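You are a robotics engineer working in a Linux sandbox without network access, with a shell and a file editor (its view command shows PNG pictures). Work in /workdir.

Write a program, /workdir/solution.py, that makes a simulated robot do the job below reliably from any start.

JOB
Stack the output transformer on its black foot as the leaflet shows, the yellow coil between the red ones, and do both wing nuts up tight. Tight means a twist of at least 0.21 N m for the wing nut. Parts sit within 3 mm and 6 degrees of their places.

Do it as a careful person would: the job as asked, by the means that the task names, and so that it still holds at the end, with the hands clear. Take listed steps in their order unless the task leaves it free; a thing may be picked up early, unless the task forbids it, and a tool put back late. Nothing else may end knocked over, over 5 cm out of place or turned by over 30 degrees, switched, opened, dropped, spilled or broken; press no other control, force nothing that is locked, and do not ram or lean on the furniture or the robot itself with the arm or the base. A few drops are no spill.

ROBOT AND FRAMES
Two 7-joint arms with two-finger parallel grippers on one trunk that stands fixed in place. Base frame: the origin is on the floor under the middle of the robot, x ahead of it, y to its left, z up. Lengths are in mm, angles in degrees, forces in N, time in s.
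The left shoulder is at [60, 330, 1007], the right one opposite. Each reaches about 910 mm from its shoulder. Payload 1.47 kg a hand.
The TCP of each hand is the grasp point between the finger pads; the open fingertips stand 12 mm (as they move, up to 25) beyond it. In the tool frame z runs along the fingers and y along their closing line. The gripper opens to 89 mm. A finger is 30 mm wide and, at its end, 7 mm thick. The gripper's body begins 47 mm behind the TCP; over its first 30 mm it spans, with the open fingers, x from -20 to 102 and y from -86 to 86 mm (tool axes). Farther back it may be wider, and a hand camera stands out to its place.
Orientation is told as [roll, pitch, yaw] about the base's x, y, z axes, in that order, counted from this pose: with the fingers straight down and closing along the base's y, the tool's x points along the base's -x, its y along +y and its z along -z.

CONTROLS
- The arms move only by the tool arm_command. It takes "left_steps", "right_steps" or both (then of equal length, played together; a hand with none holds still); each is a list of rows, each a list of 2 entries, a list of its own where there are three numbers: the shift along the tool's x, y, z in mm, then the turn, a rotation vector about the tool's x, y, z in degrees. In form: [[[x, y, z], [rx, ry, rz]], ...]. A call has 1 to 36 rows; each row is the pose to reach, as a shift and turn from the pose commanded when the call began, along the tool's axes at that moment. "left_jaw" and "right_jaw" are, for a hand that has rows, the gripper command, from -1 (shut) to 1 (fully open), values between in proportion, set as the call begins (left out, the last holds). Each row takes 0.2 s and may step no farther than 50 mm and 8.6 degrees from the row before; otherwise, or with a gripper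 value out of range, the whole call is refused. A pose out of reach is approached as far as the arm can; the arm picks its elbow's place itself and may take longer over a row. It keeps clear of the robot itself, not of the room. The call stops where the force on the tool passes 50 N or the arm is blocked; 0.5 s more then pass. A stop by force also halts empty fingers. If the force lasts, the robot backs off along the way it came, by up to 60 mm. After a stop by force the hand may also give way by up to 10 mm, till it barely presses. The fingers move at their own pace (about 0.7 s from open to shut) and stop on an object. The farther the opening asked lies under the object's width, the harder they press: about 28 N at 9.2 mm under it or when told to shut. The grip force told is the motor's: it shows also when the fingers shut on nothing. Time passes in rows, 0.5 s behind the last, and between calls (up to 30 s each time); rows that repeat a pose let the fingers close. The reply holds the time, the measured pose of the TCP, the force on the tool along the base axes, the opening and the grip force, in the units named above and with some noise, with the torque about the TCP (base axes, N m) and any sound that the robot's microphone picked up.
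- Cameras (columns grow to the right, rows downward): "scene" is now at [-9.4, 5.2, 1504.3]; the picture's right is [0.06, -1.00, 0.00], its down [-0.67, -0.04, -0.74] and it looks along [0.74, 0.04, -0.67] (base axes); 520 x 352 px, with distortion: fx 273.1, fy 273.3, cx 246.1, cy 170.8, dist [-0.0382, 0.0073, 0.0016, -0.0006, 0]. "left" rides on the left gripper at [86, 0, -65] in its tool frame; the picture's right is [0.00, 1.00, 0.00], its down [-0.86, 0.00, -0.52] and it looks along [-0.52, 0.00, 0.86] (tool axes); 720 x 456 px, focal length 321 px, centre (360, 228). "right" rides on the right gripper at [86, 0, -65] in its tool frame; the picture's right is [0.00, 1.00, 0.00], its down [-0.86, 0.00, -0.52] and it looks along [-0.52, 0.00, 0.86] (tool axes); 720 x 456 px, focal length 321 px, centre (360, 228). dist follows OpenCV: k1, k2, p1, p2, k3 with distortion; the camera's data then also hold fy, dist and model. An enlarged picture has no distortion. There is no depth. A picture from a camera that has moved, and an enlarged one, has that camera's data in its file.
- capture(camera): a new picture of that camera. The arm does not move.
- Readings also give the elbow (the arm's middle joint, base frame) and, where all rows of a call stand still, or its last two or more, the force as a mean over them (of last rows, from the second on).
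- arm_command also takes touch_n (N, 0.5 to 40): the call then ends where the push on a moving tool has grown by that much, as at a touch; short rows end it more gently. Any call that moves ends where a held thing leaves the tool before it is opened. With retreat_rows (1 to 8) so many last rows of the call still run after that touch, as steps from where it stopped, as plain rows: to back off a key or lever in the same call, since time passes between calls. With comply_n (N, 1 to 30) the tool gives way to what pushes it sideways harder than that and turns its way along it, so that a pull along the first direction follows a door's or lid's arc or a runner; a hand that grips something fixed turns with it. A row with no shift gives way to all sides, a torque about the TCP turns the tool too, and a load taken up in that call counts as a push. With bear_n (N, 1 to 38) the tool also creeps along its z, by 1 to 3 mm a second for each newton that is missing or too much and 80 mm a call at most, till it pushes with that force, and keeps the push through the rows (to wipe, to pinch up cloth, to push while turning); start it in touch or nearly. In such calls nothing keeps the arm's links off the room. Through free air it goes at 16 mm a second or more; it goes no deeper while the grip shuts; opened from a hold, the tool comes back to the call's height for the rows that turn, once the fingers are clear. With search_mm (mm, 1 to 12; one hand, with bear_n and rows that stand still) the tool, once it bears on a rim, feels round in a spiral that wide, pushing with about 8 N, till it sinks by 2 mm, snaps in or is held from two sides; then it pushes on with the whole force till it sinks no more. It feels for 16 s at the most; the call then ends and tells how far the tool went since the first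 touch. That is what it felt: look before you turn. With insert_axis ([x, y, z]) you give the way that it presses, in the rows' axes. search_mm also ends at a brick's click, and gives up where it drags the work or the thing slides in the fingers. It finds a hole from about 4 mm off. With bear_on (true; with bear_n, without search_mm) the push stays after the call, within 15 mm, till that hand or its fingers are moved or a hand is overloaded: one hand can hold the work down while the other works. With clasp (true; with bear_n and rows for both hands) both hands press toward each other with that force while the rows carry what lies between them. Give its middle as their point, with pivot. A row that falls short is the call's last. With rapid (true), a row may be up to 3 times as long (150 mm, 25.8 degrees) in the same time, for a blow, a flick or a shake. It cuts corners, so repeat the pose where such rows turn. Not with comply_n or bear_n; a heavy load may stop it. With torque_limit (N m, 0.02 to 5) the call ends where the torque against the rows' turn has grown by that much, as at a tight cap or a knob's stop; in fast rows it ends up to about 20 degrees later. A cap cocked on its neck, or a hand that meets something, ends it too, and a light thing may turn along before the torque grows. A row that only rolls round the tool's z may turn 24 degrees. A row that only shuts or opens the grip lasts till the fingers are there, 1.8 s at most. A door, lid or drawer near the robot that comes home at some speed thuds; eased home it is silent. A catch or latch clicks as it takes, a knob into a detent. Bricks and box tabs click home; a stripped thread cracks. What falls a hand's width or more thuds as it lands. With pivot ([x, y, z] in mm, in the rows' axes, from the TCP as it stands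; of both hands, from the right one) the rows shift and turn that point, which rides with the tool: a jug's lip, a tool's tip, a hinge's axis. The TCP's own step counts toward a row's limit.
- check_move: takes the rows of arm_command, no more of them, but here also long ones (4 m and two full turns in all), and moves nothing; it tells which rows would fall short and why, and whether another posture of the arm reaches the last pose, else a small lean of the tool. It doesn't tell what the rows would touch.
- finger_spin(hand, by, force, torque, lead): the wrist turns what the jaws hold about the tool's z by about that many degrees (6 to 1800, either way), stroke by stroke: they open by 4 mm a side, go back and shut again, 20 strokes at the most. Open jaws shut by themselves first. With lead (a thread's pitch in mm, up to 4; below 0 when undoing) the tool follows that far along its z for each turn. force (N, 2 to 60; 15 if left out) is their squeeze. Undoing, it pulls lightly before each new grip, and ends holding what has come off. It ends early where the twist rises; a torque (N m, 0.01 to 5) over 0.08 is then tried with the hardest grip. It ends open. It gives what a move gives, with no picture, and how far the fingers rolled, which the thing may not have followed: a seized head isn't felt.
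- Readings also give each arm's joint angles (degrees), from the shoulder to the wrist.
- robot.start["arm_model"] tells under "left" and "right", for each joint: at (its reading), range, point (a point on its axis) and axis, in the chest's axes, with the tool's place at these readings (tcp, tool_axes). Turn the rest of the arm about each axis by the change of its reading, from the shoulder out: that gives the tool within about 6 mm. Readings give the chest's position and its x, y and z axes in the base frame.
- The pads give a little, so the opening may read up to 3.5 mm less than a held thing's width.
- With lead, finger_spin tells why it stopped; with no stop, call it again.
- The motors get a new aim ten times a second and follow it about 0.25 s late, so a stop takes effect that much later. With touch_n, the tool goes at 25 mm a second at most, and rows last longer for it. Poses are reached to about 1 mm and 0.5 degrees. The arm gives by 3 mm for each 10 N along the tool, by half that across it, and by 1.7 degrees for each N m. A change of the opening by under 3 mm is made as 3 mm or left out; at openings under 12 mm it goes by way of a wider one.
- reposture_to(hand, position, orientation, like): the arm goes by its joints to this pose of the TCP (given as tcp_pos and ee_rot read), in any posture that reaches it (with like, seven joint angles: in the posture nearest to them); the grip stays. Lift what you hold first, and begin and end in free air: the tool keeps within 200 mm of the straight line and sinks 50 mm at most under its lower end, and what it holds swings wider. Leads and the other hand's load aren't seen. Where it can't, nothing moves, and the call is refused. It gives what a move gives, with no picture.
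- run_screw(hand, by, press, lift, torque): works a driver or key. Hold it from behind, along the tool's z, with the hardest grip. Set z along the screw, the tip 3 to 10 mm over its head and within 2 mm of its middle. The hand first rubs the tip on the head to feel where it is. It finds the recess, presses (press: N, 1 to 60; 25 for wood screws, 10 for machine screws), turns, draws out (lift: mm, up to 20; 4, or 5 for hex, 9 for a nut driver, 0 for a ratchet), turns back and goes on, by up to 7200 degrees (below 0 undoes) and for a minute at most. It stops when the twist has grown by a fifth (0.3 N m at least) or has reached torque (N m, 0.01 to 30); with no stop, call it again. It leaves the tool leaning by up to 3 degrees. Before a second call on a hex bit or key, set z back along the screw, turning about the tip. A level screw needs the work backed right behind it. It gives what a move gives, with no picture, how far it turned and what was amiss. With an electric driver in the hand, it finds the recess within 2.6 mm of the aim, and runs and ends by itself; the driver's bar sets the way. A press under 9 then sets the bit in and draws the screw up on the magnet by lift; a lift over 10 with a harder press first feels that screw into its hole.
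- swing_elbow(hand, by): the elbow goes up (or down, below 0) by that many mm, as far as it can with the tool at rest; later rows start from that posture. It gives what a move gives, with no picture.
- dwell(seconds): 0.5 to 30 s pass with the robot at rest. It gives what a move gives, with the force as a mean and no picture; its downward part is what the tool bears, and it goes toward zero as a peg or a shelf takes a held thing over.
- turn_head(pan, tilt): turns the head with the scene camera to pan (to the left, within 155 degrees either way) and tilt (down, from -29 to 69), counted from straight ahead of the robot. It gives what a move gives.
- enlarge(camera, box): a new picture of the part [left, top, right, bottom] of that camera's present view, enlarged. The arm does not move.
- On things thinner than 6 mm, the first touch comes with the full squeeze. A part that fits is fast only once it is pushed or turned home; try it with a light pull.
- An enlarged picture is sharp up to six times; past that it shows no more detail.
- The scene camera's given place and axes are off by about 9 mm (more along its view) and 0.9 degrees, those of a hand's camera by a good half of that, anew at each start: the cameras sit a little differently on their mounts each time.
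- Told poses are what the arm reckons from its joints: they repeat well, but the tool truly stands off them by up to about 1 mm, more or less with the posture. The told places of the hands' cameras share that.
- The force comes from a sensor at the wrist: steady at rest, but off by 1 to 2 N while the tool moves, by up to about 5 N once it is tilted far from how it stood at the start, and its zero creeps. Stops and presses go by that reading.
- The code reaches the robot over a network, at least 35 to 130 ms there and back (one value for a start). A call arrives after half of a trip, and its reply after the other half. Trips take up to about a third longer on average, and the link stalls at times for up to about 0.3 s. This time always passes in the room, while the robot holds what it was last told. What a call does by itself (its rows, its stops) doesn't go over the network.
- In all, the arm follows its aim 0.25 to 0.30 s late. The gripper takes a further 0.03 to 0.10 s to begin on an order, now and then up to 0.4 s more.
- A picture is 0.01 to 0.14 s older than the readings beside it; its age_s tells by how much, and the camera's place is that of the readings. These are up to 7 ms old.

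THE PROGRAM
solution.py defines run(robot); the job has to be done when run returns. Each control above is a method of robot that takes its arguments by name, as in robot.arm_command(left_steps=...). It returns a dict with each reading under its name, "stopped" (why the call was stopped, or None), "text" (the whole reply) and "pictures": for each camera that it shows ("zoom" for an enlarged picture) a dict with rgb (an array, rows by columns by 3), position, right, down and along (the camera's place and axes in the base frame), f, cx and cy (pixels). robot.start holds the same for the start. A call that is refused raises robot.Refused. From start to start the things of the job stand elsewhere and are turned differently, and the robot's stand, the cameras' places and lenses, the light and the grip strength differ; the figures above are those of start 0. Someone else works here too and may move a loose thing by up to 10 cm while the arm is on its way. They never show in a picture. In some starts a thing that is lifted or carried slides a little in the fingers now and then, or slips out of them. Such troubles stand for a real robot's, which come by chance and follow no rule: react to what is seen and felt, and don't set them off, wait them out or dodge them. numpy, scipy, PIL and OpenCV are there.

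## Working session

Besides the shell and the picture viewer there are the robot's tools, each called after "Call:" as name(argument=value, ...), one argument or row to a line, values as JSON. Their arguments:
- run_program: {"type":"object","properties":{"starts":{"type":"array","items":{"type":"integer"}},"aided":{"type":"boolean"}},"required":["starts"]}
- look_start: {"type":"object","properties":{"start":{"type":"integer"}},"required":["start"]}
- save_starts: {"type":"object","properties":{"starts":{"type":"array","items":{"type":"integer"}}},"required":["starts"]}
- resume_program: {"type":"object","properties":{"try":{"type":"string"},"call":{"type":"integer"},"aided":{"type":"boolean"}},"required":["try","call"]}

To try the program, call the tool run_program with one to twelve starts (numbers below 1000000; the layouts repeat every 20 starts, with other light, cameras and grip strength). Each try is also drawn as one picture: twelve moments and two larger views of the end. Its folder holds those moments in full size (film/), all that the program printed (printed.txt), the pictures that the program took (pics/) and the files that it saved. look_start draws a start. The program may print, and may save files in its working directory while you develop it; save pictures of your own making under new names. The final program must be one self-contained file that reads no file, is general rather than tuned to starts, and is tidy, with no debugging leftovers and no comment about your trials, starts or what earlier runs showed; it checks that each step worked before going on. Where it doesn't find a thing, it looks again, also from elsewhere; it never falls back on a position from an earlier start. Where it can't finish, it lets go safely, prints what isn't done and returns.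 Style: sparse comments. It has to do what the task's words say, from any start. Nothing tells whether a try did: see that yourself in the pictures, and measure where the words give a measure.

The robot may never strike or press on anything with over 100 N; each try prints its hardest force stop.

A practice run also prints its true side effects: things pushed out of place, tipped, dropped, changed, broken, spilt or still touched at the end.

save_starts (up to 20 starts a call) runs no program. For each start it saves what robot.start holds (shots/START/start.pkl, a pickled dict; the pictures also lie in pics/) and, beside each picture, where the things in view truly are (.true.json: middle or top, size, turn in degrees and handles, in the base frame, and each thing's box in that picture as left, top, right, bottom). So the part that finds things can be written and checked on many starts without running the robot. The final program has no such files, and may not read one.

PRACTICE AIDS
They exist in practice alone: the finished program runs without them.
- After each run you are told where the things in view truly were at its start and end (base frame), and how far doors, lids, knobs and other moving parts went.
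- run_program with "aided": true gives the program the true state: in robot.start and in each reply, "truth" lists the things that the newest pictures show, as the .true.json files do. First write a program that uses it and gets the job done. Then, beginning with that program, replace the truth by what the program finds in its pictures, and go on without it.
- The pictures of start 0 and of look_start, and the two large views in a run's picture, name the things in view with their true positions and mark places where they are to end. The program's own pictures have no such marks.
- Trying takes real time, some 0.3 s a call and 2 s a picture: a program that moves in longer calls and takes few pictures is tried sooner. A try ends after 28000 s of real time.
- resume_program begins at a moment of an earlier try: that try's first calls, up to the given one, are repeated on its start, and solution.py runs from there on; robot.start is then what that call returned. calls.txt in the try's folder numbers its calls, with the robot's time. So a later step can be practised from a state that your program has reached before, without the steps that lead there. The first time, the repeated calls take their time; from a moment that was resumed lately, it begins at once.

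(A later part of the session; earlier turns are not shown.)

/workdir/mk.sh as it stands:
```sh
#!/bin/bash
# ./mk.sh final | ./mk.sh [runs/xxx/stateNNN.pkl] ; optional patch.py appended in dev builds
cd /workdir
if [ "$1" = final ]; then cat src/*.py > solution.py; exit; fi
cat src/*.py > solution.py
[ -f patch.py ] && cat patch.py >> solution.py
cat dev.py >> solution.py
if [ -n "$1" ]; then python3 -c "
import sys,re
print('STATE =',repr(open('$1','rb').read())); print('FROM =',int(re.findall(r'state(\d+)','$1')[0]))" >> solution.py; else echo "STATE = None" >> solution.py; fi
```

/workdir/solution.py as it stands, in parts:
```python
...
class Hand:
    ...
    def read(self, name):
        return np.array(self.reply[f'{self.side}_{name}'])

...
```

```bash
cd /workdir && cat src/6_job.py
```

```text
# ---------------------------------------------------------------- the job

class Job(Bench):
    def __init__(self, robot):
        super().__init__(robot)
        self.mishaps = (Trouble, robot.Refused)
        self.part, self.failed_grips = None, []

    # ---- gripping

    def obstacles(self, part):
        """Points on the stack, and on the other loose parts."""
        rivals = self.rivals(part)
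        others = [p.points for p in self.loose if p not in rivals]
        return np.vstack([p.points for p in self.stack]), np.vstack(others + [np.zeros(3)])

    def tried(self, take):
        return sum(abs(step_of(inv(take) @ T)).max() < 20 for T in self.failed_grips)

    def grip(self, part, yaw, lean):
        """The tool's pose for taking an upright part, turned by yaw from the part's own frame."""
        kind, T = part.kind, level(part.T)
        low = max(kind.low, min(self.floor - T[2, 3], 0) + 1.2) + 12 * np.sin(np.radians(abs(lean)))
        middle = (max(low, 0) + kind.height) / 2
        R = attitude(yaw, lean)
        return T @ pose(middle * UP - R[:, 2] * (tip_z(kind.width) - (middle - low) / -R[2, 2]), R)

    def plan(self, part, place):
        """The hand, grip and turn at the seat that serve with the least lean, if any do."""
        kind, options = part.kind, []
        turns = range(0, 360, kind.symmetry), range(0, 360, 30 if kind.small else 180)
        for hand, yaw, seat_yaw in product(self.hands, *turns):
            for lean in range(0, 22):
                take = self.grip(part, yaw, lean)
                put = self.seat(place) @ step(rz=seat_yaw - yaw) @ inv(level(part.T)) @ take
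                if hand.spare_reach(raised(put, place.depth + 10)) >= 8:
                    tipped = norm(turn_of(inv(take) @ hand.ease(raised(take, 8))))
                    rolls = abs(hand.roll(take)), abs(hand.roll(put))
                    if tipped < 3.5 and max(rolls) < 160:
                        options.append((lean + tipped + sum(rolls) / 100, take, hand, yaw, lean, seat_yaw))
                    break
        stack, loose = self.obstacles(part)
        for _, take, *plan in sorted(options, key=lambda o: o[0]):
            low, above = Body(gripper_bulk(kind.width + 14), take), Body(gripper_bulk(OPEN), raised(take, 30))
            if not (low.contains(stack, 3) or above.contains(stack, 3) or low.contains(loose, 0) or self.tried(take)):
                return plan
        return None

    def headroom(self, part, take, width):
        """How far back from a grip the fingers stand clear over the part."""
        rise = part.points[:, 2].max() + 4 - Body(finger_bulk(width), take).bottom
        return rise / (backed(take, 1) - take)[2, 3]

    def pinch(self, hand, part, take, across, room, overlap):
        """Comes down round a part and shuts; a touch on the way may leave the grip shallower."""
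        width = min(across + room, OPEN)
        hand.go(backed(take, self.headroom(part, take, width)), width=width, exact=True)
        touched = hand.lower(take, lambda left: left < 4, 6, backed)
        blocked = touched and norm((hand.tool - take)[:3, 3]) > max(overlap - 3, 2)
        if touched and not blocked:
            hand.go(backed(hand.aim, 0.8 + tip_z(across) - tip_z(width)))
        if not blocked:
            hand.jaws(0)
        if blocked or not hand.holds(across):
            self.failed_grips += [take, take @ step(rz=180)]
            raise Trouble(f'the {part.kind.name} was not gripped')
        self.forget(part)
        part.across, part.held = across, inv(hand.tool) @ part.T
        part.held[1, 3] -= apply(inv(hand.tool), part.middle)[1]

    def take(self, hand, part, yaw, lean):
        """Looks again from just above, and grips."""
        kind = part.kind
        self.cross(hand, raised(self.grip(part, yaw, lean), kind.overlap + 26))
        for _ in range(3):
            before = part.T
            share = fit_standing(hand.zoom(part.corners(9)), kind, part, self.things, 7, 3 * (kind.stand > 0))
            if share < (SURE if part.inspected else 0.68):
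                part.T = before
                raise Trouble(f'the {kind.name} is not where it was')
            part.T = facing(part.T, yaw_of(before), kind.symmetry)
            moved = step_of(inv(before) @ part.T)
            if norm(moved[:3]) < 6 and abs(moved[5]) < 15:
                break
            hand.go(raised(self.grip(part, yaw, lean), kind.overlap + 26))
        self.pinch(hand, part, self.grip(part, yaw, lean), kind.width, 14, kind.overlap)
        part.held = pose(part.held[:3, 3], inv(attitude(0, lean)))

    # ---- standing up a part that can't be taken to its place as it lies

    def jaw_lines(self, part):
        """For each pair of opposite faces: their points, and a tool's pose with the pads on them."""
        P = part.shape.marks[:, :3]
        for axis, sign in product(range(3), (1, -1)):
            along, normal = P[:, axis], sign * part.T[:3, axis]
            if abs(normal[2]) > 0.75:
                continue
            ends = P[along < along.min() + 0.7], P[along > along.max() - 0.7]
            middle = apply(part.T, np.mean([f(end, 0) for end in ends for f in (np.min, np.max)], 0))
            flat = unit(normal * (1, 1, 0))
            thin = abs(normal[2]) > 0.03 and np.ptp(part.points @ flat) < np.ptp(along) + 3
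            for y in (normal, flat) if thin else (normal,):
                z = unit(y[2] * y - UP)
                yield [apply(part.T, end) for end in ends], pose(middle, np.c_[np.cross(y, z), y, z])

    def any_grips(self, part):
        """Cost, tool's pose, width and overlap of each grip that fits the part."""
        stack, loose = self.obstacles(part)
        ground = min(self.ground(part.middle), part.points[:, 2].min() + 1) + 0.8
        for faces, T in self.jaw_lines(part):
            length, across, _ = np.ptp(apply(inv(T), np.vstack(faces)), axis=0)
            if across > OPEN - 8:
                continue
            shut, wide = gripper_bulk(across), gripper_bulk(across + 9)
            for lean, shift in product(range(-45, 66, 5), spread(length / 2, max(length / 8, 4))):
                deepest = T @ step(shift, ry=lean) @ step(z=9 - tip_z(across))
                lack = max(ground - min(Body(hull, deepest).bottom for hull in (shut, wide)), 0)
                for back in lack / max(-deepest[2, 2], 0.1) + np.array([0, 3, 6]):
                    take = deepest @ step(z=-back)
                    sides = [apply(inv(take), face) for face in faces]
                    overlap = tip_z(across) - max(Q[abs(Q[:, 0]) < 12, 2].min(initial=99) for Q in sides)
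                    if overlap < 2:
                        break
                    if not Body(wide, take).contains(stack, 2):
                        crowded = Body(wide, take).contains(loose, 0.5)
                        cost = 40 * crowded + 50 * self.tried(take) + 0.4 * abs(shift) + 0.3 * lean_of(take)
                        yield cost - 3 * min(overlap, 10), take, across, overlap
                        if not crowded:
                            break

    def free_spot(self, part):
        """A place on the board near the part and the robot, clear of all things and their rests."""
        taken = apply(inv(self.board), np.vstack(self.rests + [p.points for p in self.things]))[:, :2]
        studs = apply(inv(self.board) @ self.foot.T, [(-STUD_X, 0, 0), (STUD_X, 0, 0)])[:, :2]
        half = np.array([part.kind.half[0], np.clip(part.kind.half[0], 28, 38)])
        here = apply(inv(self.board), part.middle)[:2]

        def worth(p):
            room = min((abs(taken - p) - half).max(1).min(), norm(studs - p, axis=1).min() - 125, 28)
            return room - 0.04 * norm(p - here) + 0.06 * p[1] - 0.03 * abs(p[0])

        spots = product(*[spread(size - 5, 10) for size in BOARD_HALF - half])
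        return apply(self.board, (*max(map(np.array, spots), key=worth), 0))

    def stances(self, part):
        """Cost and pose, on a free spot, of each way to leave a part: upright, nearly so, or as it lay."""
        kind, tilt, spot = part.kind, tilt_of(part.T), pose(self.free_spot(part))
        axis = unit(np.cross(UP, part.T[2, :3]) + 1e-9)
        steady = 0.65 * np.degrees(np.arctan2(min(kind.half), kind.height / 2))
        for left in [*np.arange(0, min(tilt, steady) + 1e-6, steady / 4), *[tilt] * int(tilt > steady)]:
            for yaw in range(0, 360, 90 if kind.half[0] < 50 else 180):
                tipped = Part(kind, step(rz=yaw_of(self.board) + yaw) @ pose(R=turn(-left * axis)))
                T = spot @ step(*-tipped.middle[:2], -tipped.points[:, 2].min()) @ tipped.T
                yield 0.4 * left if left <= steady else 200 + 60 * T[0, 2], T

    def puts(self, hand, stances, held, across):
        """Cost and tool's pose for each stance that the hand can reach with this hold."""
        hull, tool = gripper_bulk(across + 7), inv(held)
        for cost, T in stances:
            put = T @ tool
            if lean_of(put) < 66:
                drop = max(self.floor + 1.5 - Body(hull, put).bottom, 0)
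                if drop < 16 and self.serves(hand, put):
                    yield cost + 2.5 * drop + 0.3 * lean_of(put) + abs(hand.roll(put)) / 30, raised(put, drop)

    def serves(self, hand, T):
        return abs(hand.roll(T)) < 155 and hand.spare_reach(raised(T, 8)) > 7

    def way_over(self, start, end):
        """Up, across and down, as high as the studs make it necessary."""
        line = apply(inv(self.foot.T), np.linspace(start[:3, 3], end[:3, 3], 20))[:, :2]
        reach = LANE + 2.5 * max(lean_of(start), lean_of(end))
        by_studs = (abs(line) < (STUD_X + reach, reach)).all(1).any()
        high = max(self.floor + (STUD_TOP + 65 if by_studs else 75), start[2, 3])
        return at_height(start, high), at_height(end, high), end

    def put_down(self, hand, part, put):
        hand.go(backed(hand.aim, 6), pace=3)
        hand.go(*self.way_over(hand.aim, raised(put, 16)), pace=25)
        hand.lower(raised(put, -4), lambda left: left < 9, 4)
        part.T, part.held = hand.tool @ part.held, None
        hand.jaws(part.across + 7)
        hand.go(backed(hand.aim, self.headroom(part, hand.aim, hand.width) + 10), pace=15)

    def moves(self, hand, part):
        """The grips and the poses to let go in that would leave a part better off, the best first."""
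        stances, options = list(self.stances(part)), []
        for cost, take, across, overlap in self.any_grips(part):
            if self.serves(hand, take):
                options += [(cost + more + abs(hand.roll(take)) / 30, take, put, across, overlap)
                            for more, put in self.puts(hand, stances, inv(take) @ part.T, across)]
        others = np.vstack(self.obstacles(part))
        for _, take, put, across, overlap in sorted(options, key=lambda o: o[0]):
            if not Body(gripper_bulk(across + 7), put).contains(others, 4):
                yield take, put, across, overlap

    def rearrange(self, part):
        """Takes a part in whatever way it allows and sets it down better."""
        hand, refused = self.nearest(part.middle), []
        self.take_bearings(hand)
        if part.kind is COLLAR:
            part.T = part.T @ step(rz=np.degrees(np.arctan2(part.T[2, 1], part.T[2, 0])))
        for take, put, across, overlap in self.moves(hand, part):
            turns = np.array([take, put])[:, :3, :3]
            if any(abs(turns - other).max() < 0.2 for other in refused):
                continue
            above = backed(take, self.headroom(part, take, across + 9) + 20)
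            if hand.reaches(above, take, *self.way_over(take, put)):
                self.cross(hand, above, min(across + 9, OPEN))
                self.pinch(hand, part, take, across, 9, overlap)
                return self.put_down(hand, part, put @ inv(take) @ hand.tool)
            refused.append(turns)
        raise Trouble(f'the {part.kind.name} lies where it cannot be gripped')

    # ---- placing

    def carry(self, hand, part, hover):
        """Low along the front of the foot, then up and in between or over the studs."""
        start = hand.aim
        low = self.floor + 32 - part.held[2, 3] * start[2, 2]
        x, y, _ = apply(inv(self.foot.T), start[:3, 3])
        if abs(x) < STUD_X + LANE and y < LANE - 10:
            low = max(hover[2, 3], low + STUD_TOP - 20)
        corner = apply(self.foot.T, (x, LANE, 0))
        stage = pose(hover[:3, 3] + LANE * self.foot.T[:3, 1], hover[:3, :3])
        hand.go(raised(start, 6), pace=3)
        hand.go(at_height(start, low), at_height(pose(corner, start[:3, :3]), low),
                at_height(stage, low), stage, hover, pace=20 if part.kind.small else 32, exact=True)

    def sight_held(self, hand, part, place):
        """Measures the held part and what it goes on in the same picture."""
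        part.T, host = hand.tool @ part.held, self.host(place)
        entry = self.seat(place) @ step(z=place.depth - 12)
        view = hand.zoom(np.vstack([part.corners(5), Part(part.kind, entry).corners(3)]))
        if fit_held(view, part.kind, part, self.stack) < 0.4:
            raise Trouble(f'the {part.kind.name} was not seen in the hand')
        part.held = inv(view.tool) @ part.T
        if host is not self.foot:
            refine([(view, host)], {host: (host.T, [0.5, 0.5, 0.2, 0.1, 0.1, 0.5])}, self.stack + [part])
        elif self.measure_stack(view, [part]) < 0.2 and len(self.stack) == 1:
            self.measured_by = None
            raise Trouble('the foot is not where it was')

    def seated_tool(self, part, place, seat_yaw):
        return self.seat(place) @ step(rz=seat_yaw) @ inv(part.held)

    def rub_home(self, hand):
        """Small circles under a light push, so that no hole's rim stays on a stud's shoulder."""
        circles = [step(1.4 * np.cos(a), 1.4 * np.sin(a)) @ hand.aim for a in np.arange(16) * np.pi / 4]
        hand.send([hand.aim] * 3 + circles + [hand.aim] * 2, bear_n=4)

    def insert(self, hand, part, place, seat_yaw):
        kind = part.kind
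        gap = place.depth + np.clip(kind.overlap + 5, 14, 24)
        self.carry(hand, part, raised(self.seated_tool(part, place, seat_yaw), gap))
        for attempt in range(4):
            for _ in range(3):
                self.sight_held(hand, part, place)
                goal = self.seated_tool(part, place, seat_yaw)
                if hand.spare_reach(raised(goal, place.depth)) < -8:
                    raise Trouble(f'the {kind.name} has swung in the fingers')
                off = step_of(inv(hand.ease(raised(goal, gap))) @ hand.tool)
                if norm(off[:3]) < 3 and norm(off[3:]) < 3:
                    break
                hand.go(raised(goal, gap), exact=True)
            hand.go(raised(goal, place.depth + 4), exact=True)
            hand.lower(raised(goal, -3), lambda left: left < 7 or left > place.depth - 1)
            for _ in range(2):
                short = hand.tool[2, 3] - goal[2, 3]
                if 2.5 < short < place.depth + 2 and (place.over_studs or attempt > 0) and hand.holds(kind.width):
                    hand.send([hand.aim] * 5, bear_n=6, search_mm=2, insert_axis=(-hand.aim[2, :3]).tolist())
            short = hand.tool[2, 3] - goal[2, 3]
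            if not hand.holds(kind.width):
                raise Trouble(f'the {kind.name} left the fingers')
            if short < 2.5:
                return self.rub_home(hand) if kind is STRIP else None
            hand.go(raised(hand.aim, gap - short), pace=5)
            hand.go(raised(goal, gap), exact=True)
        raise Trouble(f'the {kind.name} does not go in')

    def release(self, hand, part):
        part.T, part.held = hand.tool @ part.held, None
        hand.jaws(part.kind.width + 10)
        clear = max(hand.aim[2, 3] + part.kind.overlap + 20, self.floor + STUD_TOP + 32)
        hand.go(at_height(hand.aim, clear), pace=15)
        hand.jaws(OPEN)

    def confirm(self, hand, part, place):
        view = hand.zoom(np.vstack([part.corners(8), apply(self.foot.T, [(place.x, 0, STUD_TOP + 5)])]))
        part.T = step(*self.seat(place)[:3, 3], rz=yaw_of(part.T))
        sd = [2, 2, 1, 0.3, 0.3, 0.01 if part.kind is COLLAR else 3]
        share = refine([(view, part)], {part: (part.T, sd)}, self.stack)
        if place.host is FOOT:
            self.measure_stack(view, [part])
        elif share > 0.8:
            core = self.host(place)
            known = at_height(core.T, part.T[2, 3] - place.z)
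            refine([(view, core)], {core: (known, [1, 1, 0.05, 0.02, 0.02, 1])}, self.stack + [part])
        if share < 0.5 or not self.sits(part, place, 2.5):
            raise Trouble(f'the {part.kind.name} does not sit in its place')

    def recover(self):
        """Empties the hand that was at work and backs it off; gives where its part was last."""
        hand, part = self.active, self.part
        self.forget(part)
        if part and part.held is not None:
            part.T = hand.tool @ part.held
            if hand.holds(part.across):
                puts = list(self.puts(hand, self.stances(part), part.held, part.across))
                as_held = pose(self.free_spot(part) + hand.aim[:3, 3] - part.T[:3, 3], hand.aim[:3, :3])
                self.put_down(hand, part, min(puts, key=lambda o: o[0])[1] if puts else as_held)
            part.held = None
        if hand:
            if hand.read('finger_force') > 5:
                hand.jaws(hand.width + 8)
            hand.send(hand.path([backed(hand.aim, 25)], 10))
            if hand.strained:
                hand.send(hand.path([at_height(hand.aim, self.floor + 230)], 25))
                hand.reposture(hand.ease(self.lookout(hand)))
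        return part and part.middle

    def build(self, place, lost=None):
        """Gets one part into its place, whatever happens to it on the way."""
        self.part, self.failed_grips = lost, []
        for attempt in range(14):
            try:
                near = self.recover() if attempt or lost else None
                part = self.part = self.find(place, near)
                if self.sits(part, place, 2.5):
                    self.forget(part)
                else:
                    plan = tilt_of(part.T) < 3.5 and self.plan(part, place)
                    if not plan:
                        self.rearrange(part)
                        continue
                    hand, yaw, lean, seat_yaw = plan
                    self.take_bearings(hand)
                    self.take(hand, part, yaw, lean)
                    self.insert(hand, part, place, seat_yaw)
                    self.release(hand, part)
                    self.confirm(hand, part, place)
                part.place, self.part = place, None
                self.stack.append(part)
                return
            except self.mishaps:
                pass
        raise Stuck(f'the {place.kind.name} could not be placed')

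    # ---- the wing nuts

    def nut_grip(self, hand, nut, roll):
        """The tool round a nut's hub, at this roll of the wrist."""
        tips = max(nut.T[2, 3] + 2, self.foot.T[2, 3] + NUT_Z + 3.5)
        T = at_height(self.seat(nut.place), tips + tip_z(NUT.width))
        return hand.ease(pose(T[:3, 3], attitude(hand.bearing(T) + 180)), 7) @ step(rz=-roll)

    def sight_nut(self, hand, nut, middle):
        """Looks how the wings stand; gives how far the nut is from the strip."""
        roll = middle + wrap(hand.roll(nut.T) - middle, 180)
        self.cross(hand, raised(self.nut_grip(hand, nut, roll), 32))
        view, stud = hand.zoom(nut.corners(9)), self.seat(nut.place)
        nut.T = step(*stud[:2, 3], stud[2, 3] - 3.5, rz=yaw_of(nut.T))
        snap([view], nut, self.stack, lattice(spread(0.6, 0.6), spread(0.6, 0.6), spread(5, 1), rz=spread(90, 5)), 0.7)
        prior = step(*stud[:2, 3], nut.T[2, 3], rz=yaw_of(nut.T))
        if refine([(view, nut)], {nut: (prior, [0.3, 0.3, 2, 0.3, 0.3, 10])}, self.stack) < SURE:
            raise Trouble('a wing nut was not seen on its stud')
        return nut.T[2, 3] - self.foot.T[2, 3] - NUT_Z

    def straddle(self, hand, nut, middle):
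        """Sets the fingers beside the wings; gives the wrist's roll."""
        roll = middle + wrap(hand.roll(nut.T) - middle, 180)
        grip = self.nut_grip(hand, nut, roll)
        hand.go(raised(grip, 20), raised(grip, 18), width=WINGS_FREE)
        if hand.lower(grip, lambda left: False, 6):
            raise Trouble('the fingers met something at a wing nut')
        return roll

    def twist(self, hand, nut, by, pace, limit, press=0.0):
        """Grips a nut and turns it on; tells if it was stopped by a twist of that limit."""
        start = hand.aim
        hand.jaws(0)
        if not hand.holds(NUT.width):
            raise Trouble('a wing nut was not gripped')
        angles = np.linspace(0, by, int(np.ceil(abs(by) / pace)) + 1)[1:]
        why = hand.send([start @ step(z=press + PITCH * a / 360, rz=a) for a in angles], torque_limit=limit)
        travel = PITCH / 360 * (by / 2 + wrap(yaw_of(start) - yaw_of(hand.tool) - by / 2))
        nut.T = step(*nut.T[:2, 3], nut.T[2, 3] - travel, rz=yaw_of(hand.tool))
        nut.travel += travel
        return bool(why)

    def run_down(self, hand, nut):
        """Half turns, till the nut is a little short of the strip."""
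        top = self.seat(nut.place)[2, 3]
        if nut.T[2, 3] > top - 2:
            nut.T = at_height(nut.T, top)
        roll = self.straddle(hand, nut, 20)
        for stroke in range(20):
            stopped = self.twist(hand, nut, roll + 90, 22.5, 0.15, press=1.0 * (stroke < 2))
            hand.jaws(WINGS_FREE)
            if stopped or nut.T[2, 3] - self.foot.T[2, 3] < NUT_Z + 1.0:
                return
            roll = 90
            hand.send([self.nut_grip(hand, nut, r) for r in spread(90, 22.5)])

    def tighten(self, hand, nut):
        """One slow stroke; if the nut stops, small steps till the twist at rest shows it tight."""
        roll = self.straddle(hand, nut, 70)
        zero, tight = hand.twist, False
        if self.twist(hand, nut, min(roll + 145, 140), 4, 0.25):
            for _ in range(20):
                hand.send([hand.aim @ step(rz=1.2)] * 2)
                tight = hand.twist - zero > TIGHT
                if tight:
                    hand.send([hand.aim @ step(rz=-2)])
                    break
        hand.jaws(WINGS_FREE)
        return tight

    def reseat_strip(self, hand, nuts):
        """Slackens both nuts and rubs the strip down onto the collars."""
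        for nut in nuts + nuts:
            self.sight_nut(hand, nut, -70)
            self.straddle(hand, nut, -70)
            self.twist(hand, nut, -135, 8, 0.9)
            hand.jaws(WINGS_FREE)
        strip = next(p for p in self.stack if p.kind is STRIP)
        take = min((self.grip(strip, yaw, 0) for yaw in (0, 180)), key=lambda T: abs(hand.roll(T)))
        self.cross(hand, raised(take, 35))
        self.pinch(hand, strip, take, STRIP.width, 14, STRIP.overlap)
        self.rub_home(hand)
        self.release(hand, strip)

    def do_up(self):
        """Turn and turn about, so that the channel comes down level, till both nuts prove tight."""
        nuts, proofs, misses, reseated = self.stack[-2:], 0, 0, False
        hand = self.nearest(self.foot.middle)
        for i in range(40):
            nut = nuts[(i + 1) % 2]
            try:
                self.take_bearings(hand)
                if self.sight_nut(hand, nut, 20 if i < 2 else 70) > 3:
                    self.run_down(hand, nut)
                    proofs = 0
                else:
                    proofs = proofs + 1 if self.tighten(hand, nut) else 0
                if proofs == 3 and not reseated and min(n.travel for n in nuts) < THREAD_Z - NUT_Z - 0.3:
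                    proofs, reseated = 0, True
                    self.reseat_strip(hand, nuts)
            except self.mishaps:
                proofs, misses = 0, misses + 1
                hand.jaws(WINGS_FREE)
                self.recover()
                if misses % 2 == 0:
                    self.stack.remove(nut)
                    self.build(nut.place, nut)
                    nuts[(i + 1) % 2] = self.stack[-1]
            if proofs == 3:
                return
        raise Stuck('the wing nuts are not tight')

    # ---- the whole job

    def work(self):
        if not self.stack:
            self.prepare()
        for place in LEAFLET[len(self.stack) - 1:]:
            self.build(place)
        self.do_up()
        self.park(self.active)

    def withdraw(self):
        try:
            self.recover()
            if self.active:
                self.park(self.active)
        except self.mishaps as trouble:
            print('The hand could not be taken clear:', trouble)


def run(robot):
    job = Job(robot)
    try:
        job.work()
    except (Stuck, *job.mishaps) as trouble:
        left = [place.kind.name for place in LEAFLET[max(len(job.stack) - 1, 0):]]
        print(f'Stopped: {trouble}. Not done:', ', '.join(left + ['tightening the wing nuts']))
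        job.withdraw()
```

```bash
cd /workdir && ./mk.sh final && python3 - <<'E'
import ast,re,collections
src=open('solution.py').read()
t=ast.parse(src)
defs=[]
for n in ast.walk(t):
    if isinstance(n,(ast.FunctionDef,ast.ClassDef)): defs.append(n.name)
for n in t.body:
    if isinstance(n,ast.Assign):
        for x in ast.walk(n):
            if isinstance(x,ast.Name) and isinstance(x.ctx,ast.Store): defs.append(x.id)
for d in set(defs):
    c=len(re.findall(r'\b'+re.escape(d)+r'\b',src))
    if c<2: print('unused',d)
# unused locals / args
for f in ast.walk(t):
    if isinstance(f,ast.FunctionDef):
        st={x.id for x in ast.walk(f) if isinstance(x,ast.Name) and isinstance(x.ctx,ast.Store)}|{a.arg for a in f.args.args}
        ld={x.id for x in ast.walk(f) if isinstance(x,ast.Name) and isinstance(x.ctx,ast.Load)}
        u=st-ld-{'_','self'}
        if u: print(f.name,u)
print([ (i+1,len(l)) for i,l in enumerate(src.splitlines()) if len(l)>120])
print([l for l in src.splitlines() if 'open(' in l or 'print(' in l or 'sleep' in l])
E
tail -5 solution.py; cat runs/039_start58/log.txt 2>/dev/null | head -60; ls runs | tail -12
```

```text
unused run
[]
["            print('The hand could not be taken clear:', trouble)", "        print(f'Stopped: {trouble}. Not done:', ', '.join(left + ['tightening the wing nuts']))"]
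        job.work()
    except (Stuck, *job.mishaps) as trouble:
        left = [place.kind.name for place in LEAFLET[max(len(job.stack) - 1, 0):]]
        print(f'Stopped: {trouble}. Not done:', ', '.join(left + ['tightening the wing nuts']))
        job.withdraw()
1 2s    > l 3 {'left_jaw': 1.0} [519.7, 249.9, 1022.2] [0.0, 0.0, -0.1] F [-0.1, -0.3, 0.0] Tz 0.0 w 88.8 
2 5s    > r 10 {'right_jaw': 1.0} [520.3, -250.9, 1059.2] [-0.1, 0.2, -0.3] F [0.5, -0.3, 0.0] Tz 0.01 w 88.8 
3 9s    > l 0  [651.1, 124.5, 1000.4] [-0.1, 22.1, -179.1] F [-0.5, 0.4, -0.5] Tz -0.01 w 88.8 
4 11s    > l 2  [652.0, 126.0, 1000.4] [-0.1, 22.1, -179.2] F [-0.1, 0.0, -0.7] Tz 0.0 w 88.8 
6 11s      fit - [651.8 126.0 999.9 y-179.1 t22.0] 1.00 z005
8 11s      fit foot [694.4 -50.9 756.4 y90.1 t0.0] 0.71 z008
9 28s    > r 0  [659.4, -252.2, 996.2] [0.0, 22.2, -179.9] F [0.2, 0.3, 0.1] Tz -0.01 w 88.8 
10 29s    > r 2  [658.8, -251.4, 996.7] [0.0, 21.7, -180.0] F [0.2, 0.0, -0.1] Tz 0.0 w 88.8 
12 29s      fit - [658.4 -251.9 996.6 y-180.0 t21.7] 1.00 z011
14 40s    > l 5 {'left_jaw': 1.0} [564.1, 268.1, 986.7] [0.4, -0.1, -176.8] F [-0.2, -0.3, 0.0] Tz 0.01 w 88.8 
15 42s    > r 10 {'right_jaw': -0.64} [566.3, -50.7, 803.2] [-0.1, -0.1, -180.0] F [-0.1, 0.0, 0.1] Tz 0.01 w 15.6 
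16 45s    > r 17 {'touch_n': 5.0} [566.7, -50.6, 783.1] [-0.1, -0.1, 180.0] F [-0.1, 0.0, 0.1] Tz 0.01 w 15.6 stopped in row 11 (right hand): the force on the tool changed by as much as was asked; the commanded pose now lies on the row's line, as far along as the tool got
17 46s    > r 2  [566.3, -50.4, 803.1] [-0.2, -0.1, -180.0] F [-0.1, 0.0, -0.2] Tz 0.01 w 15.6 
17 46s   felt 757.6
18 48s    > r 4  [566.7, -50.2, 909.8] [-0.2, -0.1, -180.0] F [0.0, 0.9, -0.6] Tz 0.0 w 15.6 
19 50s    > r 9 {'right_jaw': 1.0} [565.0, -371.4, 987.3] [0.0, -0.1, 161.1] F [0.2, 0.3, -0.2] Tz 0.01 w 88.8 
20 53s    > l 12 {'left_jaw': -0.64} [567.6, -51.6, 804.5] [0.2, -0.1, -179.6] F [0.1, 0.0, 0.3] Tz 0.0 w 15.9 
21 56s    > l 17 {'touch_n': 5.0} [567.4, -52.3, 782.2] [0.1, -0.1, -179.6] F [-0.1, 0.5, 1.0] Tz 0.01 w 15.9 stopped in row 13 (left hand): the force on the tool changed by as much as was asked; the commanded pose now lies on the row's line, as far along as the tool got
22 57s    > l 2  [567.4, -51.8, 802.2] [0.2, -0.1, -179.6] F [0.2, 0.0, 0.1] Tz 0.01 w 15.9 
22 57s   felt 756.2
22 57s BUILD 0 core cor1.17 red1.32 red1.40 yel1.30 bar1.34 cha1.33 col1.19 col1.08 str1.00 win1.14 win0.87
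22 57s   plan ('left', [0, 12, 0])
23 58s    > l 4  [567.5, -51.6, 910.4] [0.3, 0.0, -179.6] F [0.3, 0.1, -0.1] Tz 0.01 w 15.9 
24 60s    > l 3 {'left_jaw': 1.0} [634.9, -50.7, 969.6] [0.0, 14.9, 179.8] F [-0.4, 0.3, -0.4] Tz -0.01 w 88.8 
26 62s    > l 9 {'left_jaw': 1.0} [673.0, -49.8, 909.6] [4.7, 0.7, -130.1] F [-0.1, 0.0, 0.2] Tz 0.01 w 88.8 
27 62s      fit foot [695.3 -50.4 756.3 y90.0 t0.0] 0.82 z025
27 62s      fit foot [695.3 -50.4 756.3 y90.0 t0.0] 0.78 z025
28 68s    > l 22 {'left_jaw': 1.0} [754.3, 170.0, 860.2] [0.0, 12.0, 90.1] F [-0.2, 0.3, 0.1] Tz 0.02 w 88.8 
29 68s      fit core [755.1 169.7 756.4 y90.0 t0.0] 0.89 z029
29 68s   pinch [755.1 171.4 799.2 y90.0 t12.0] [25.4 14.  34.8]
30 69s    > l 4 {'left_jaw': -0.11} [755.4, 171.9, 837.7] [0.0, 12.0, 89.8] F [0.0, -0.2, -0.4] Tz 0.01 w 39.3 
31 72s    > l 11 {'touch_n': 6} [755.2, 171.1, 799.5] [0.0, 12.0, 89.8] F [-0.1, -0.3, -0.1] Tz 0.01 w 39.3 
32 73s    > l 1 {'left_jaw': -1.0} [755.5, 171.1, 799.7] [0.0, 12.0, 89.9] F [1.4, -0.3, 0.2] Tz 0.01 w 24.9 
33 75s    > l 4  [755.3, 171.1, 803.2] [0.1, 12.0, 89.8] F [-0.1, -0.1, -5.4] Tz 0.01 w 24.9 
34 80s    > l 22  [696.4, -48.9, 834.7] [-0.1, 11.9, 90.0] F [0.0, -0.4, -5.6] Tz 0.01 w 24.9 
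35 80s      fit core [696.0 -50.4 791.4 y89.5 t0.4] 0.79 z035
35 80s      fit core [696.0 -50.4 791.3 y89.5 t0.5] 0.77 z035
35 80s      fit foot [695.1 -50.3 756.3 y90.2 t0.0] 0.83 z035
35 80s   held [  7.85  -0.54 -42.04  -0.31 -12.    -0.54]
36 81s    > l 4  [694.7, -49.1, 814.2] [0.4, 12.0, 90.8] F [-0.5, -0.1, -5.5] Tz 0.02 w 24.9 
37 83s    > l 11 {'touch_n': 5.0} [695.3, -49.6, 810.7] [0.1, 11.8, 90.6] F [1.0, -0.3, -5.4] Tz -0.04 w 24.9 stopped in row 7 (left hand): the force on the tool changed by as much as was asked; the commanded pose now lies on the row's line, as far along as the tool got
38 85s    > l 6  [694.4, -49.7, 834.0] [0.1, 11.9, 90.7] F [-0.2, -0.1, -5.5] Tz 0.01 w 24.9 
39 86s    > l 4  [695.2, -48.9, 834.5] [0.7, 12.4, 90.8] F [0.0, -0.1, -5.7] Tz 0.02 w 24.9 
40 86s      fit core [694.6 -50.7 791.1 y90.0 t0.4] 0.84 z040
40 86s      fit core [694.6 -50.8 791.2 y90.0 t0.4] 0.83 z040
40 86s      fit foot [694.5 -50.4 756.3 y90.4 t0.0] 0.87 z040
40 86s   held [  7.76  -0.91 -42.02  -0.69 -11.96  -0.71]
41 88s    > l 4  [694.5, -49.8, 814.8] [0.9, 11.7, 91.3] F [-0.3, 0.0, -5.6] Tz 0.02 w 24.9 
42 90s    > l 11 {'touch_n': 5.0} [694.1, -49.0, 812.6] [1.0, 11.8, 91.3] F [-0.6, 0.0, -3.6] Tz 0.01 w 24.9 stopped in row 6 (left hand): the force on the tool changed by as much as was asked; the commanded pose now lies on the row's line, as far along as the tool got
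43 92s    > l 6  [693.7, -49.0, 833.1] [0.6, 12.1, 91.2] F [0.0, 0.0, -5.8] Tz 0.01 w 24.9 
44 93s    > l 4  [694.9, -49.4, 834.5] [0.6, 12.1, 91.1] F [-0.2, -0.2, -5.9] Tz 0.02 w 24.9 
45 93s      fit core [694.9 -51.0 791.3 y90.4 t0.3] 0.80 z045
45 93s      fit core [694.9 -51.0 791.3 y90.4 t0.3] 0.83 z045
45 93s      fit foot [694.5 -50.5 756.3 y90.4 t0.0] 0.85 z045
45 93s   held [  7.96  -0.99 -42.15  -0.85 -12.02  -0.7 ]
46 95s    > l 4  [695.4, -49.4, 814.4] [0.9, 11.9, 91.1] F [-0.4, 0.0, -5.8] Tz 0.02 w 24.9 
47 97s    > l 11 {'touch_n': 5.0} [695.2, -48.5, 809.9] [0.5, 11.7, 90.7] F [3.2, -0.6, -5.6] Tz -0.11 w 24.9 stopped in row 7 (left hand): the force on the tool changed by as much as was asked; the commanded pose now lies on the row's line, as far along as the tool got
48 115s    > l 5 {'bear_n': 6, 'search_mm': 2, 'insert_axis': [-0.2, -0.01, 0.98]} [697.5, -50.5, 803.8] [1.6, 12.0, 90.3] F [-5.3, 2.0, 0.7] Tz 0.06 w 24.9 the left tool went since the first touch: [1.9, -1.4, 0.2]
49 116s    > l 1 {'left_jaw': -0.2} [697.6, -50.6, 804.2] [1.6, 12.1, 90.3] F [-0.4, -0.4, -0.4] Tz 0.02 w 35.7 
50 118s    > l 7  [698.5, -50.7, 890.8] [-1.4, 13.7, 90.1] F [-0.1, -0.2, -0.2] Tz 0.02 w 35.7 
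035_start50
036_start50
037_start44
038_start44
039_start51
039_start52
039_start53
039_start54
039_start55
039_start56
039_start57
039_start58
```

```bash
cd /workdir && sed -n 60,125p runs/039_start58/log.txt | cut -c1-220; grep -c . runs/039_start5*/log.txt; grep -h "stopped in row" runs/039_start5*/log.txt | wc -l
```

```text
50 118s    > l 7  [698.5, -50.7, 890.8] [-1.4, 13.7, 90.1] F [-0.1, -0.2, -0.2] Tz 0.02 w 35.7 
51 120s    > l 1 {'left_jaw': 1.0} [698.5, -50.6, 890.6] [-1.4, 13.7, 90.1] F [0.0, 0.0, -0.1] Tz 0.02 w 88.5 
52 120s      fit core [695.7 -51.9 760.1 y89.9 t0.0] 0.90 z052
52 120s      fit foot [695.1 -50.7 756.4 y90.0 t0.0] 0.88 z052
52 120s   seat off [-1.26 -0.55 -0.26  0.02 -0.01 -0.1 ]
52 120s BUILD 1 red coil 
52 120s   plan ('left', [180, 14, 0])
53 123s    > l 13 {'left_jaw': 1.0} [704.6, 308.4, 817.9] [-0.1, 14.1, 89.9] F [-0.3, -0.4, -0.1] Tz 0.01 w 88.5 
54 123s      fit red coil [705.0 304.4 756.6 y-90.0 t0.0] 0.97 z054
54 123s   pinch [705.0 308.7 782.0 y90.0 t14.0] [54.  14.  10.8]
55 124s    > l 4 {'left_jaw': 0.53} [706.2, 308.5, 794.4] [0.0, 14.1, 89.9] F [-0.1, -0.3, -0.3] Tz 0.02 w 67.5 
56 126s    > l 5 {'touch_n': 6} [704.6, 309.1, 782.2] [0.0, 14.1, 90.4] F [-0.4, -0.2, 0.0] Tz 0.03 w 67.5 
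57 128s    > l 1 {'left_jaw': -1.0} [704.8, 309.2, 782.7] [0.0, 14.1, 90.4] F [-0.3, -0.1, -0.2] Tz 0.03 w 54.0 
58 129s    > l 4  [705.7, 309.5, 788.6] [-0.1, 14.1, 90.4] F [-0.2, -0.2, -1.1] Tz 0.02 w 54.0 
59 135s    > l 26  [697.0, -47.4, 852.8] [-0.2, 14.0, 90.0] F [-0.1, 0.0, -1.0] Tz 0.01 w 54.0 
60 135s      fit red coil [696.3 -52.6 826.7 y90.0 t0.2] 0.82 z060
60 135s      fit red coil [696.4 -52.3 826.3 y90.1 t0.5] 0.90 z060
60 135s      fit core [695.6 -52.1 760.1 y89.9 t0.0] 0.70 z060
60 135s   held [  2.17  -0.01 -26.31  -0.03 -14.41   0.09]
61 136s    > l 4  [695.7, -47.1, 841.4] [-0.2, 14.3, 89.8] F [-0.6, -0.4, -1.4] Tz 0.03 w 54.0 
62 141s    > l 19 {'touch_n': 5.0} [696.3, -47.3, 799.4] [-0.2, 14.3, 89.8] F [-0.3, -0.1, 0.4] Tz 0.03 w 54.0 stopped in row 19 (left hand): the force on the tool changed by as much as was asked; the commanded pose now 
63 142s    > l 1 {'left_jaw': 0.44} [696.2, -47.3, 799.3] [-0.2, 14.3, 89.8] F [-0.4, -0.1, -0.1] Tz 0.03 w 64.5 
64 144s    > l 8  [696.9, -46.8, 891.7] [-0.3, 14.5, 89.8] F [-0.1, -0.1, 0.0] Tz 0.03 w 64.5 
65 145s    > l 1 {'left_jaw': 1.0} [696.9, -46.8, 891.6] [-0.3, 14.5, 89.8] F [-0.2, -0.1, 0.0] Tz 0.03 w 88.8 
66 145s      fit red coil [695.4 -52.4 773.4 y89.8 t0.0] 1.00 z066
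66 145s      fit core [695.7 -51.9 760.7 y89.9 t0.0] 0.87 z066
66 145s   seat off [-0.47  0.36  0.   -0.01  0.02 -0.1 ]
66 145s BUILD 2 yellow coil 
66 145s   plan ('left', [180, 14, 0])
67 148s    > l 14 {'left_jaw': 1.0} [785.8, 308.5, 817.9] [-2.3, 13.9, 89.4] F [-0.2, -0.4, -0.1] Tz 0.02 w 88.8 
68 148s      fit yellow coil [787.1 304.3 756.8 y-90.0 t0.0] 1.00 z068
68 148s   pinch [787.1 308.7 782.2 y90.0 t14.0] [54.  14.  10.8]
69 150s    > l 4 {'left_jaw': 0.53} [786.5, 309.7, 794.9] [-2.3, 13.9, 89.3] F [-0.4, -0.2, -0.1] Tz 0.02 w 68.1 
70 152s    > l 4 {'touch_n': 6} [787.1, 308.7, 782.7] [-2.3, 13.9, 89.3] F [-0.3, -0.2, 0.0] Tz 0.03 w 68.1 
71 153s    > l 1 {'left_jaw': -1.0} [786.8, 308.8, 783.4] [-2.1, 13.9, 89.4] F [0.4, -0.3, 2.2] Tz 0.03 w 54.3 
72 155s    > l 4  [787.2, 308.5, 787.9] [-2.1, 13.9, 89.4] F [-0.4, -0.4, -1.0] Tz 0.02 w 54.3 
73 161s    > l 29  [697.6, -47.8, 853.5] [0.2, 14.0, 90.2] F [-0.6, -0.2, -1.0] Tz 0.03 w 54.3 
74 161s      fit yellow coil [696.8 -52.3 827.1 y89.6 t0.4] 0.85 z074
74 161s      fit yellow coil [696.8 -52.5 827.4 y89.6 t0.4] 0.86 z074
74 161s      fit core [695.7 -52.1 760.7 y89.9 t0.0] 0.60 z074
74 161s   held [  2.82   0.02 -26.67   0.23 -14.    -0.57]
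75 163s    > l 4  [696.5, -47.9, 844.0] [0.0, 13.9, 90.4] F [-0.6, 0.0, -1.0] Tz 0.02 w 54.3 
76 167s    > l 16 {'touch_n': 5.0} [696.7, -48.0, 812.8] [-0.3, 13.9, 90.3] F [-0.5, 0.0, 0.7] Tz 0.03 w 54.0 stopped in row 16 (left hand): the force on the tool changed by as much as was asked; the commanded pose now l
77 168s    > l 1 {'left_jaw': 0.44} [696.7, -48.0, 812.8] [-0.3, 13.9, 90.3] F [-0.2, 0.0, 0.0] Tz 0.02 w 64.5 
78 170s    > l 7  [696.0, -47.2, 892.1] [-0.5, 14.6, 90.3] F [-0.6, -0.2, 0.0] Tz 0.02 w 64.5 
79 171s    > l 1 {'left_jaw': 1.0} [695.9, -47.4, 892.0] [-0.5, 14.6, 90.3] F [-0.6, -0.3, -0.1] Tz 0.02 w 88.8 
80 171s      fit yellow coil [695.7 -52.4 786.0 y90.2 t0.0] 1.00 z080
80 171s      fit core [695.6 -52.0 761.2 y89.9 t0.0] 0.97 z080
80 171s   seat off [-0.38 -0.11  0.    0.    0.01  0.3 ]
80 171s BUILD 3 red coil 
80 171s   plan ('left', [0, 14, 0])
81 174s    > l 14 {'left_jaw': 1.0} [621.7, 308.8, 818.1] [-0.1, 14.1, 90.3] F [-0.5, -0.3, -0.3] Tz 0.01 w 88.8 
82 174s      fit red coil [623.3 304.5 756.5 y90.0 t0.0] 0.99 z082
82 174s   pinch [623.3 308.8 782.0 y90.0 t14.0] [54.  14.  10.8]
83 176s    > l 4 {'left_jaw': 0.53} [623.9, 309.4, 794.6] [0.0, 14.2, 90.2] F [-0.1, -0.1, -0.1] Tz 0.01 w 68.1 
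84 178s    > l 4 {'touch_n': 6} [623.9, 309.7, 782.2] [0.1, 13.9, 89.9] F [-0.2, -0.2, 0.0] Tz 0.02 w 68.1 
85 179s    > l 1 {'left_jaw': -1.0} [624.0, 309.7, 782.4] [0.0, 13.9, 89.9] F [-0.5, 0.1, 0.1] Tz 0.02 w 54.0 
86 180s    > l 4  [623.8, 309.7, 788.5] [0.0, 13.9, 89.9] F [-0.5, -0.2, -1.0] Tz 0.02 w 54.0 
87 186s    > l 24  [695.9, -47.0, 852.6] [0.0, 13.9, 89.8] F [-0.5, -0.1, -0.9] Tz 0.03 w 54.0 
88 186s      fit red coil [695.1 -52.3 826.7 y89.7 t0.1] 0.85 z088
88 186s      fit red coil [695.1 -52.1 826.4 y89.7 t0.4] 0.89 z088
88 186s      fit core [695.7 -52.4 761.2 y90.0 t0.0] 0.55 z088
88 186s   held [  1.44  -0.01 -25.6   -0.08 -13.92  -0.08]
89 188s    > l 4  [696.4, -47.0, 842.1] [0.1, 13.8, 90.1] F [-0.6, -0.2, -0.8] Tz 0.03 w 54.0 
90 191s    > l 13 {'touch_n': 5.0} [696.8, -47.2, 823.4] [0.1, 13.9, 90.1] F [-0.5, 0.0, 0.5] Tz 0.02 w 54.0 stopped in row 13 (left hand): the force on the tool changed by as much as was asked; the commanded pose now li
91 192s    > l 1 {'left_jaw': 0.44} [696.8, -46.0, 823.3] [0.1, 13.9, 90.1] F [-0.2, -0.2, 0.4] Tz 0.01 w 64.5 
runs/039_start51/log.txt:595
runs/039_start52/log.txt:528
runs/039_start53/log.txt:537
runs/039_start54/log.txt:549
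runs/039_start55/log.txt:526
runs/039_start56/log.txt:632
runs/039_start57/log.txt:545
runs/039_start58/log.txt:540
121
```

```bash
cd /workdir && grep -n -i "search\|trouble\|inspect\|BUILD" runs/039_start58/log.txt | cut -c1-200; echo; grep -c "search_mm" runs/039_start5*/log.txt
```

```text
21:22 57s BUILD 0 core cor1.17 red1.32 red1.40 yel1.30 bar1.34 cha1.33 col1.19 col1.08 str1.00 win1.14 win0.87
58:48 115s    > l 5 {'bear_n': 6, 'search_mm': 2, 'insert_axis': [-0.2, -0.01, 0.98]} [697.5, -50.5, 803.8] [1.6, 12.0, 90.3] F [-5.3, 2.0, 0.7] Tz 0.06 w 24.9 the left tool went since the first touch
65:52 120s BUILD 1 red coil 
87:66 145s BUILD 2 yellow coil 
109:80 171s BUILD 3 red coil 
131:94 195s BUILD 4 bar 
153:108 216s BUILD 5 channel 
180:127 250s BUILD 6 collar 
202:141 276s BUILD 7 collar 
224:155 302s BUILD 8 strip 
247:170 331s BUILD 9 wing nut 
270:185 360s BUILD 10 wing nut 
293:200 387s BUILD 11 up

runs/039_start51/log.txt:1
runs/039_start52/log.txt:2
runs/039_start53/log.txt:3
runs/039_start54/log.txt:1
runs/039_start55/log.txt:0
runs/039_start56/log.txt:1
runs/039_start57/log.txt:1
runs/039_start58/log.txt:1
```

```bash
cd /workdir && ./mk.sh final && cp solution.py final_v1.txt && md5sum solution.py
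```

```text
2d3f72fa732cbcd0f2a201b8b9e721f7  solution.py
```

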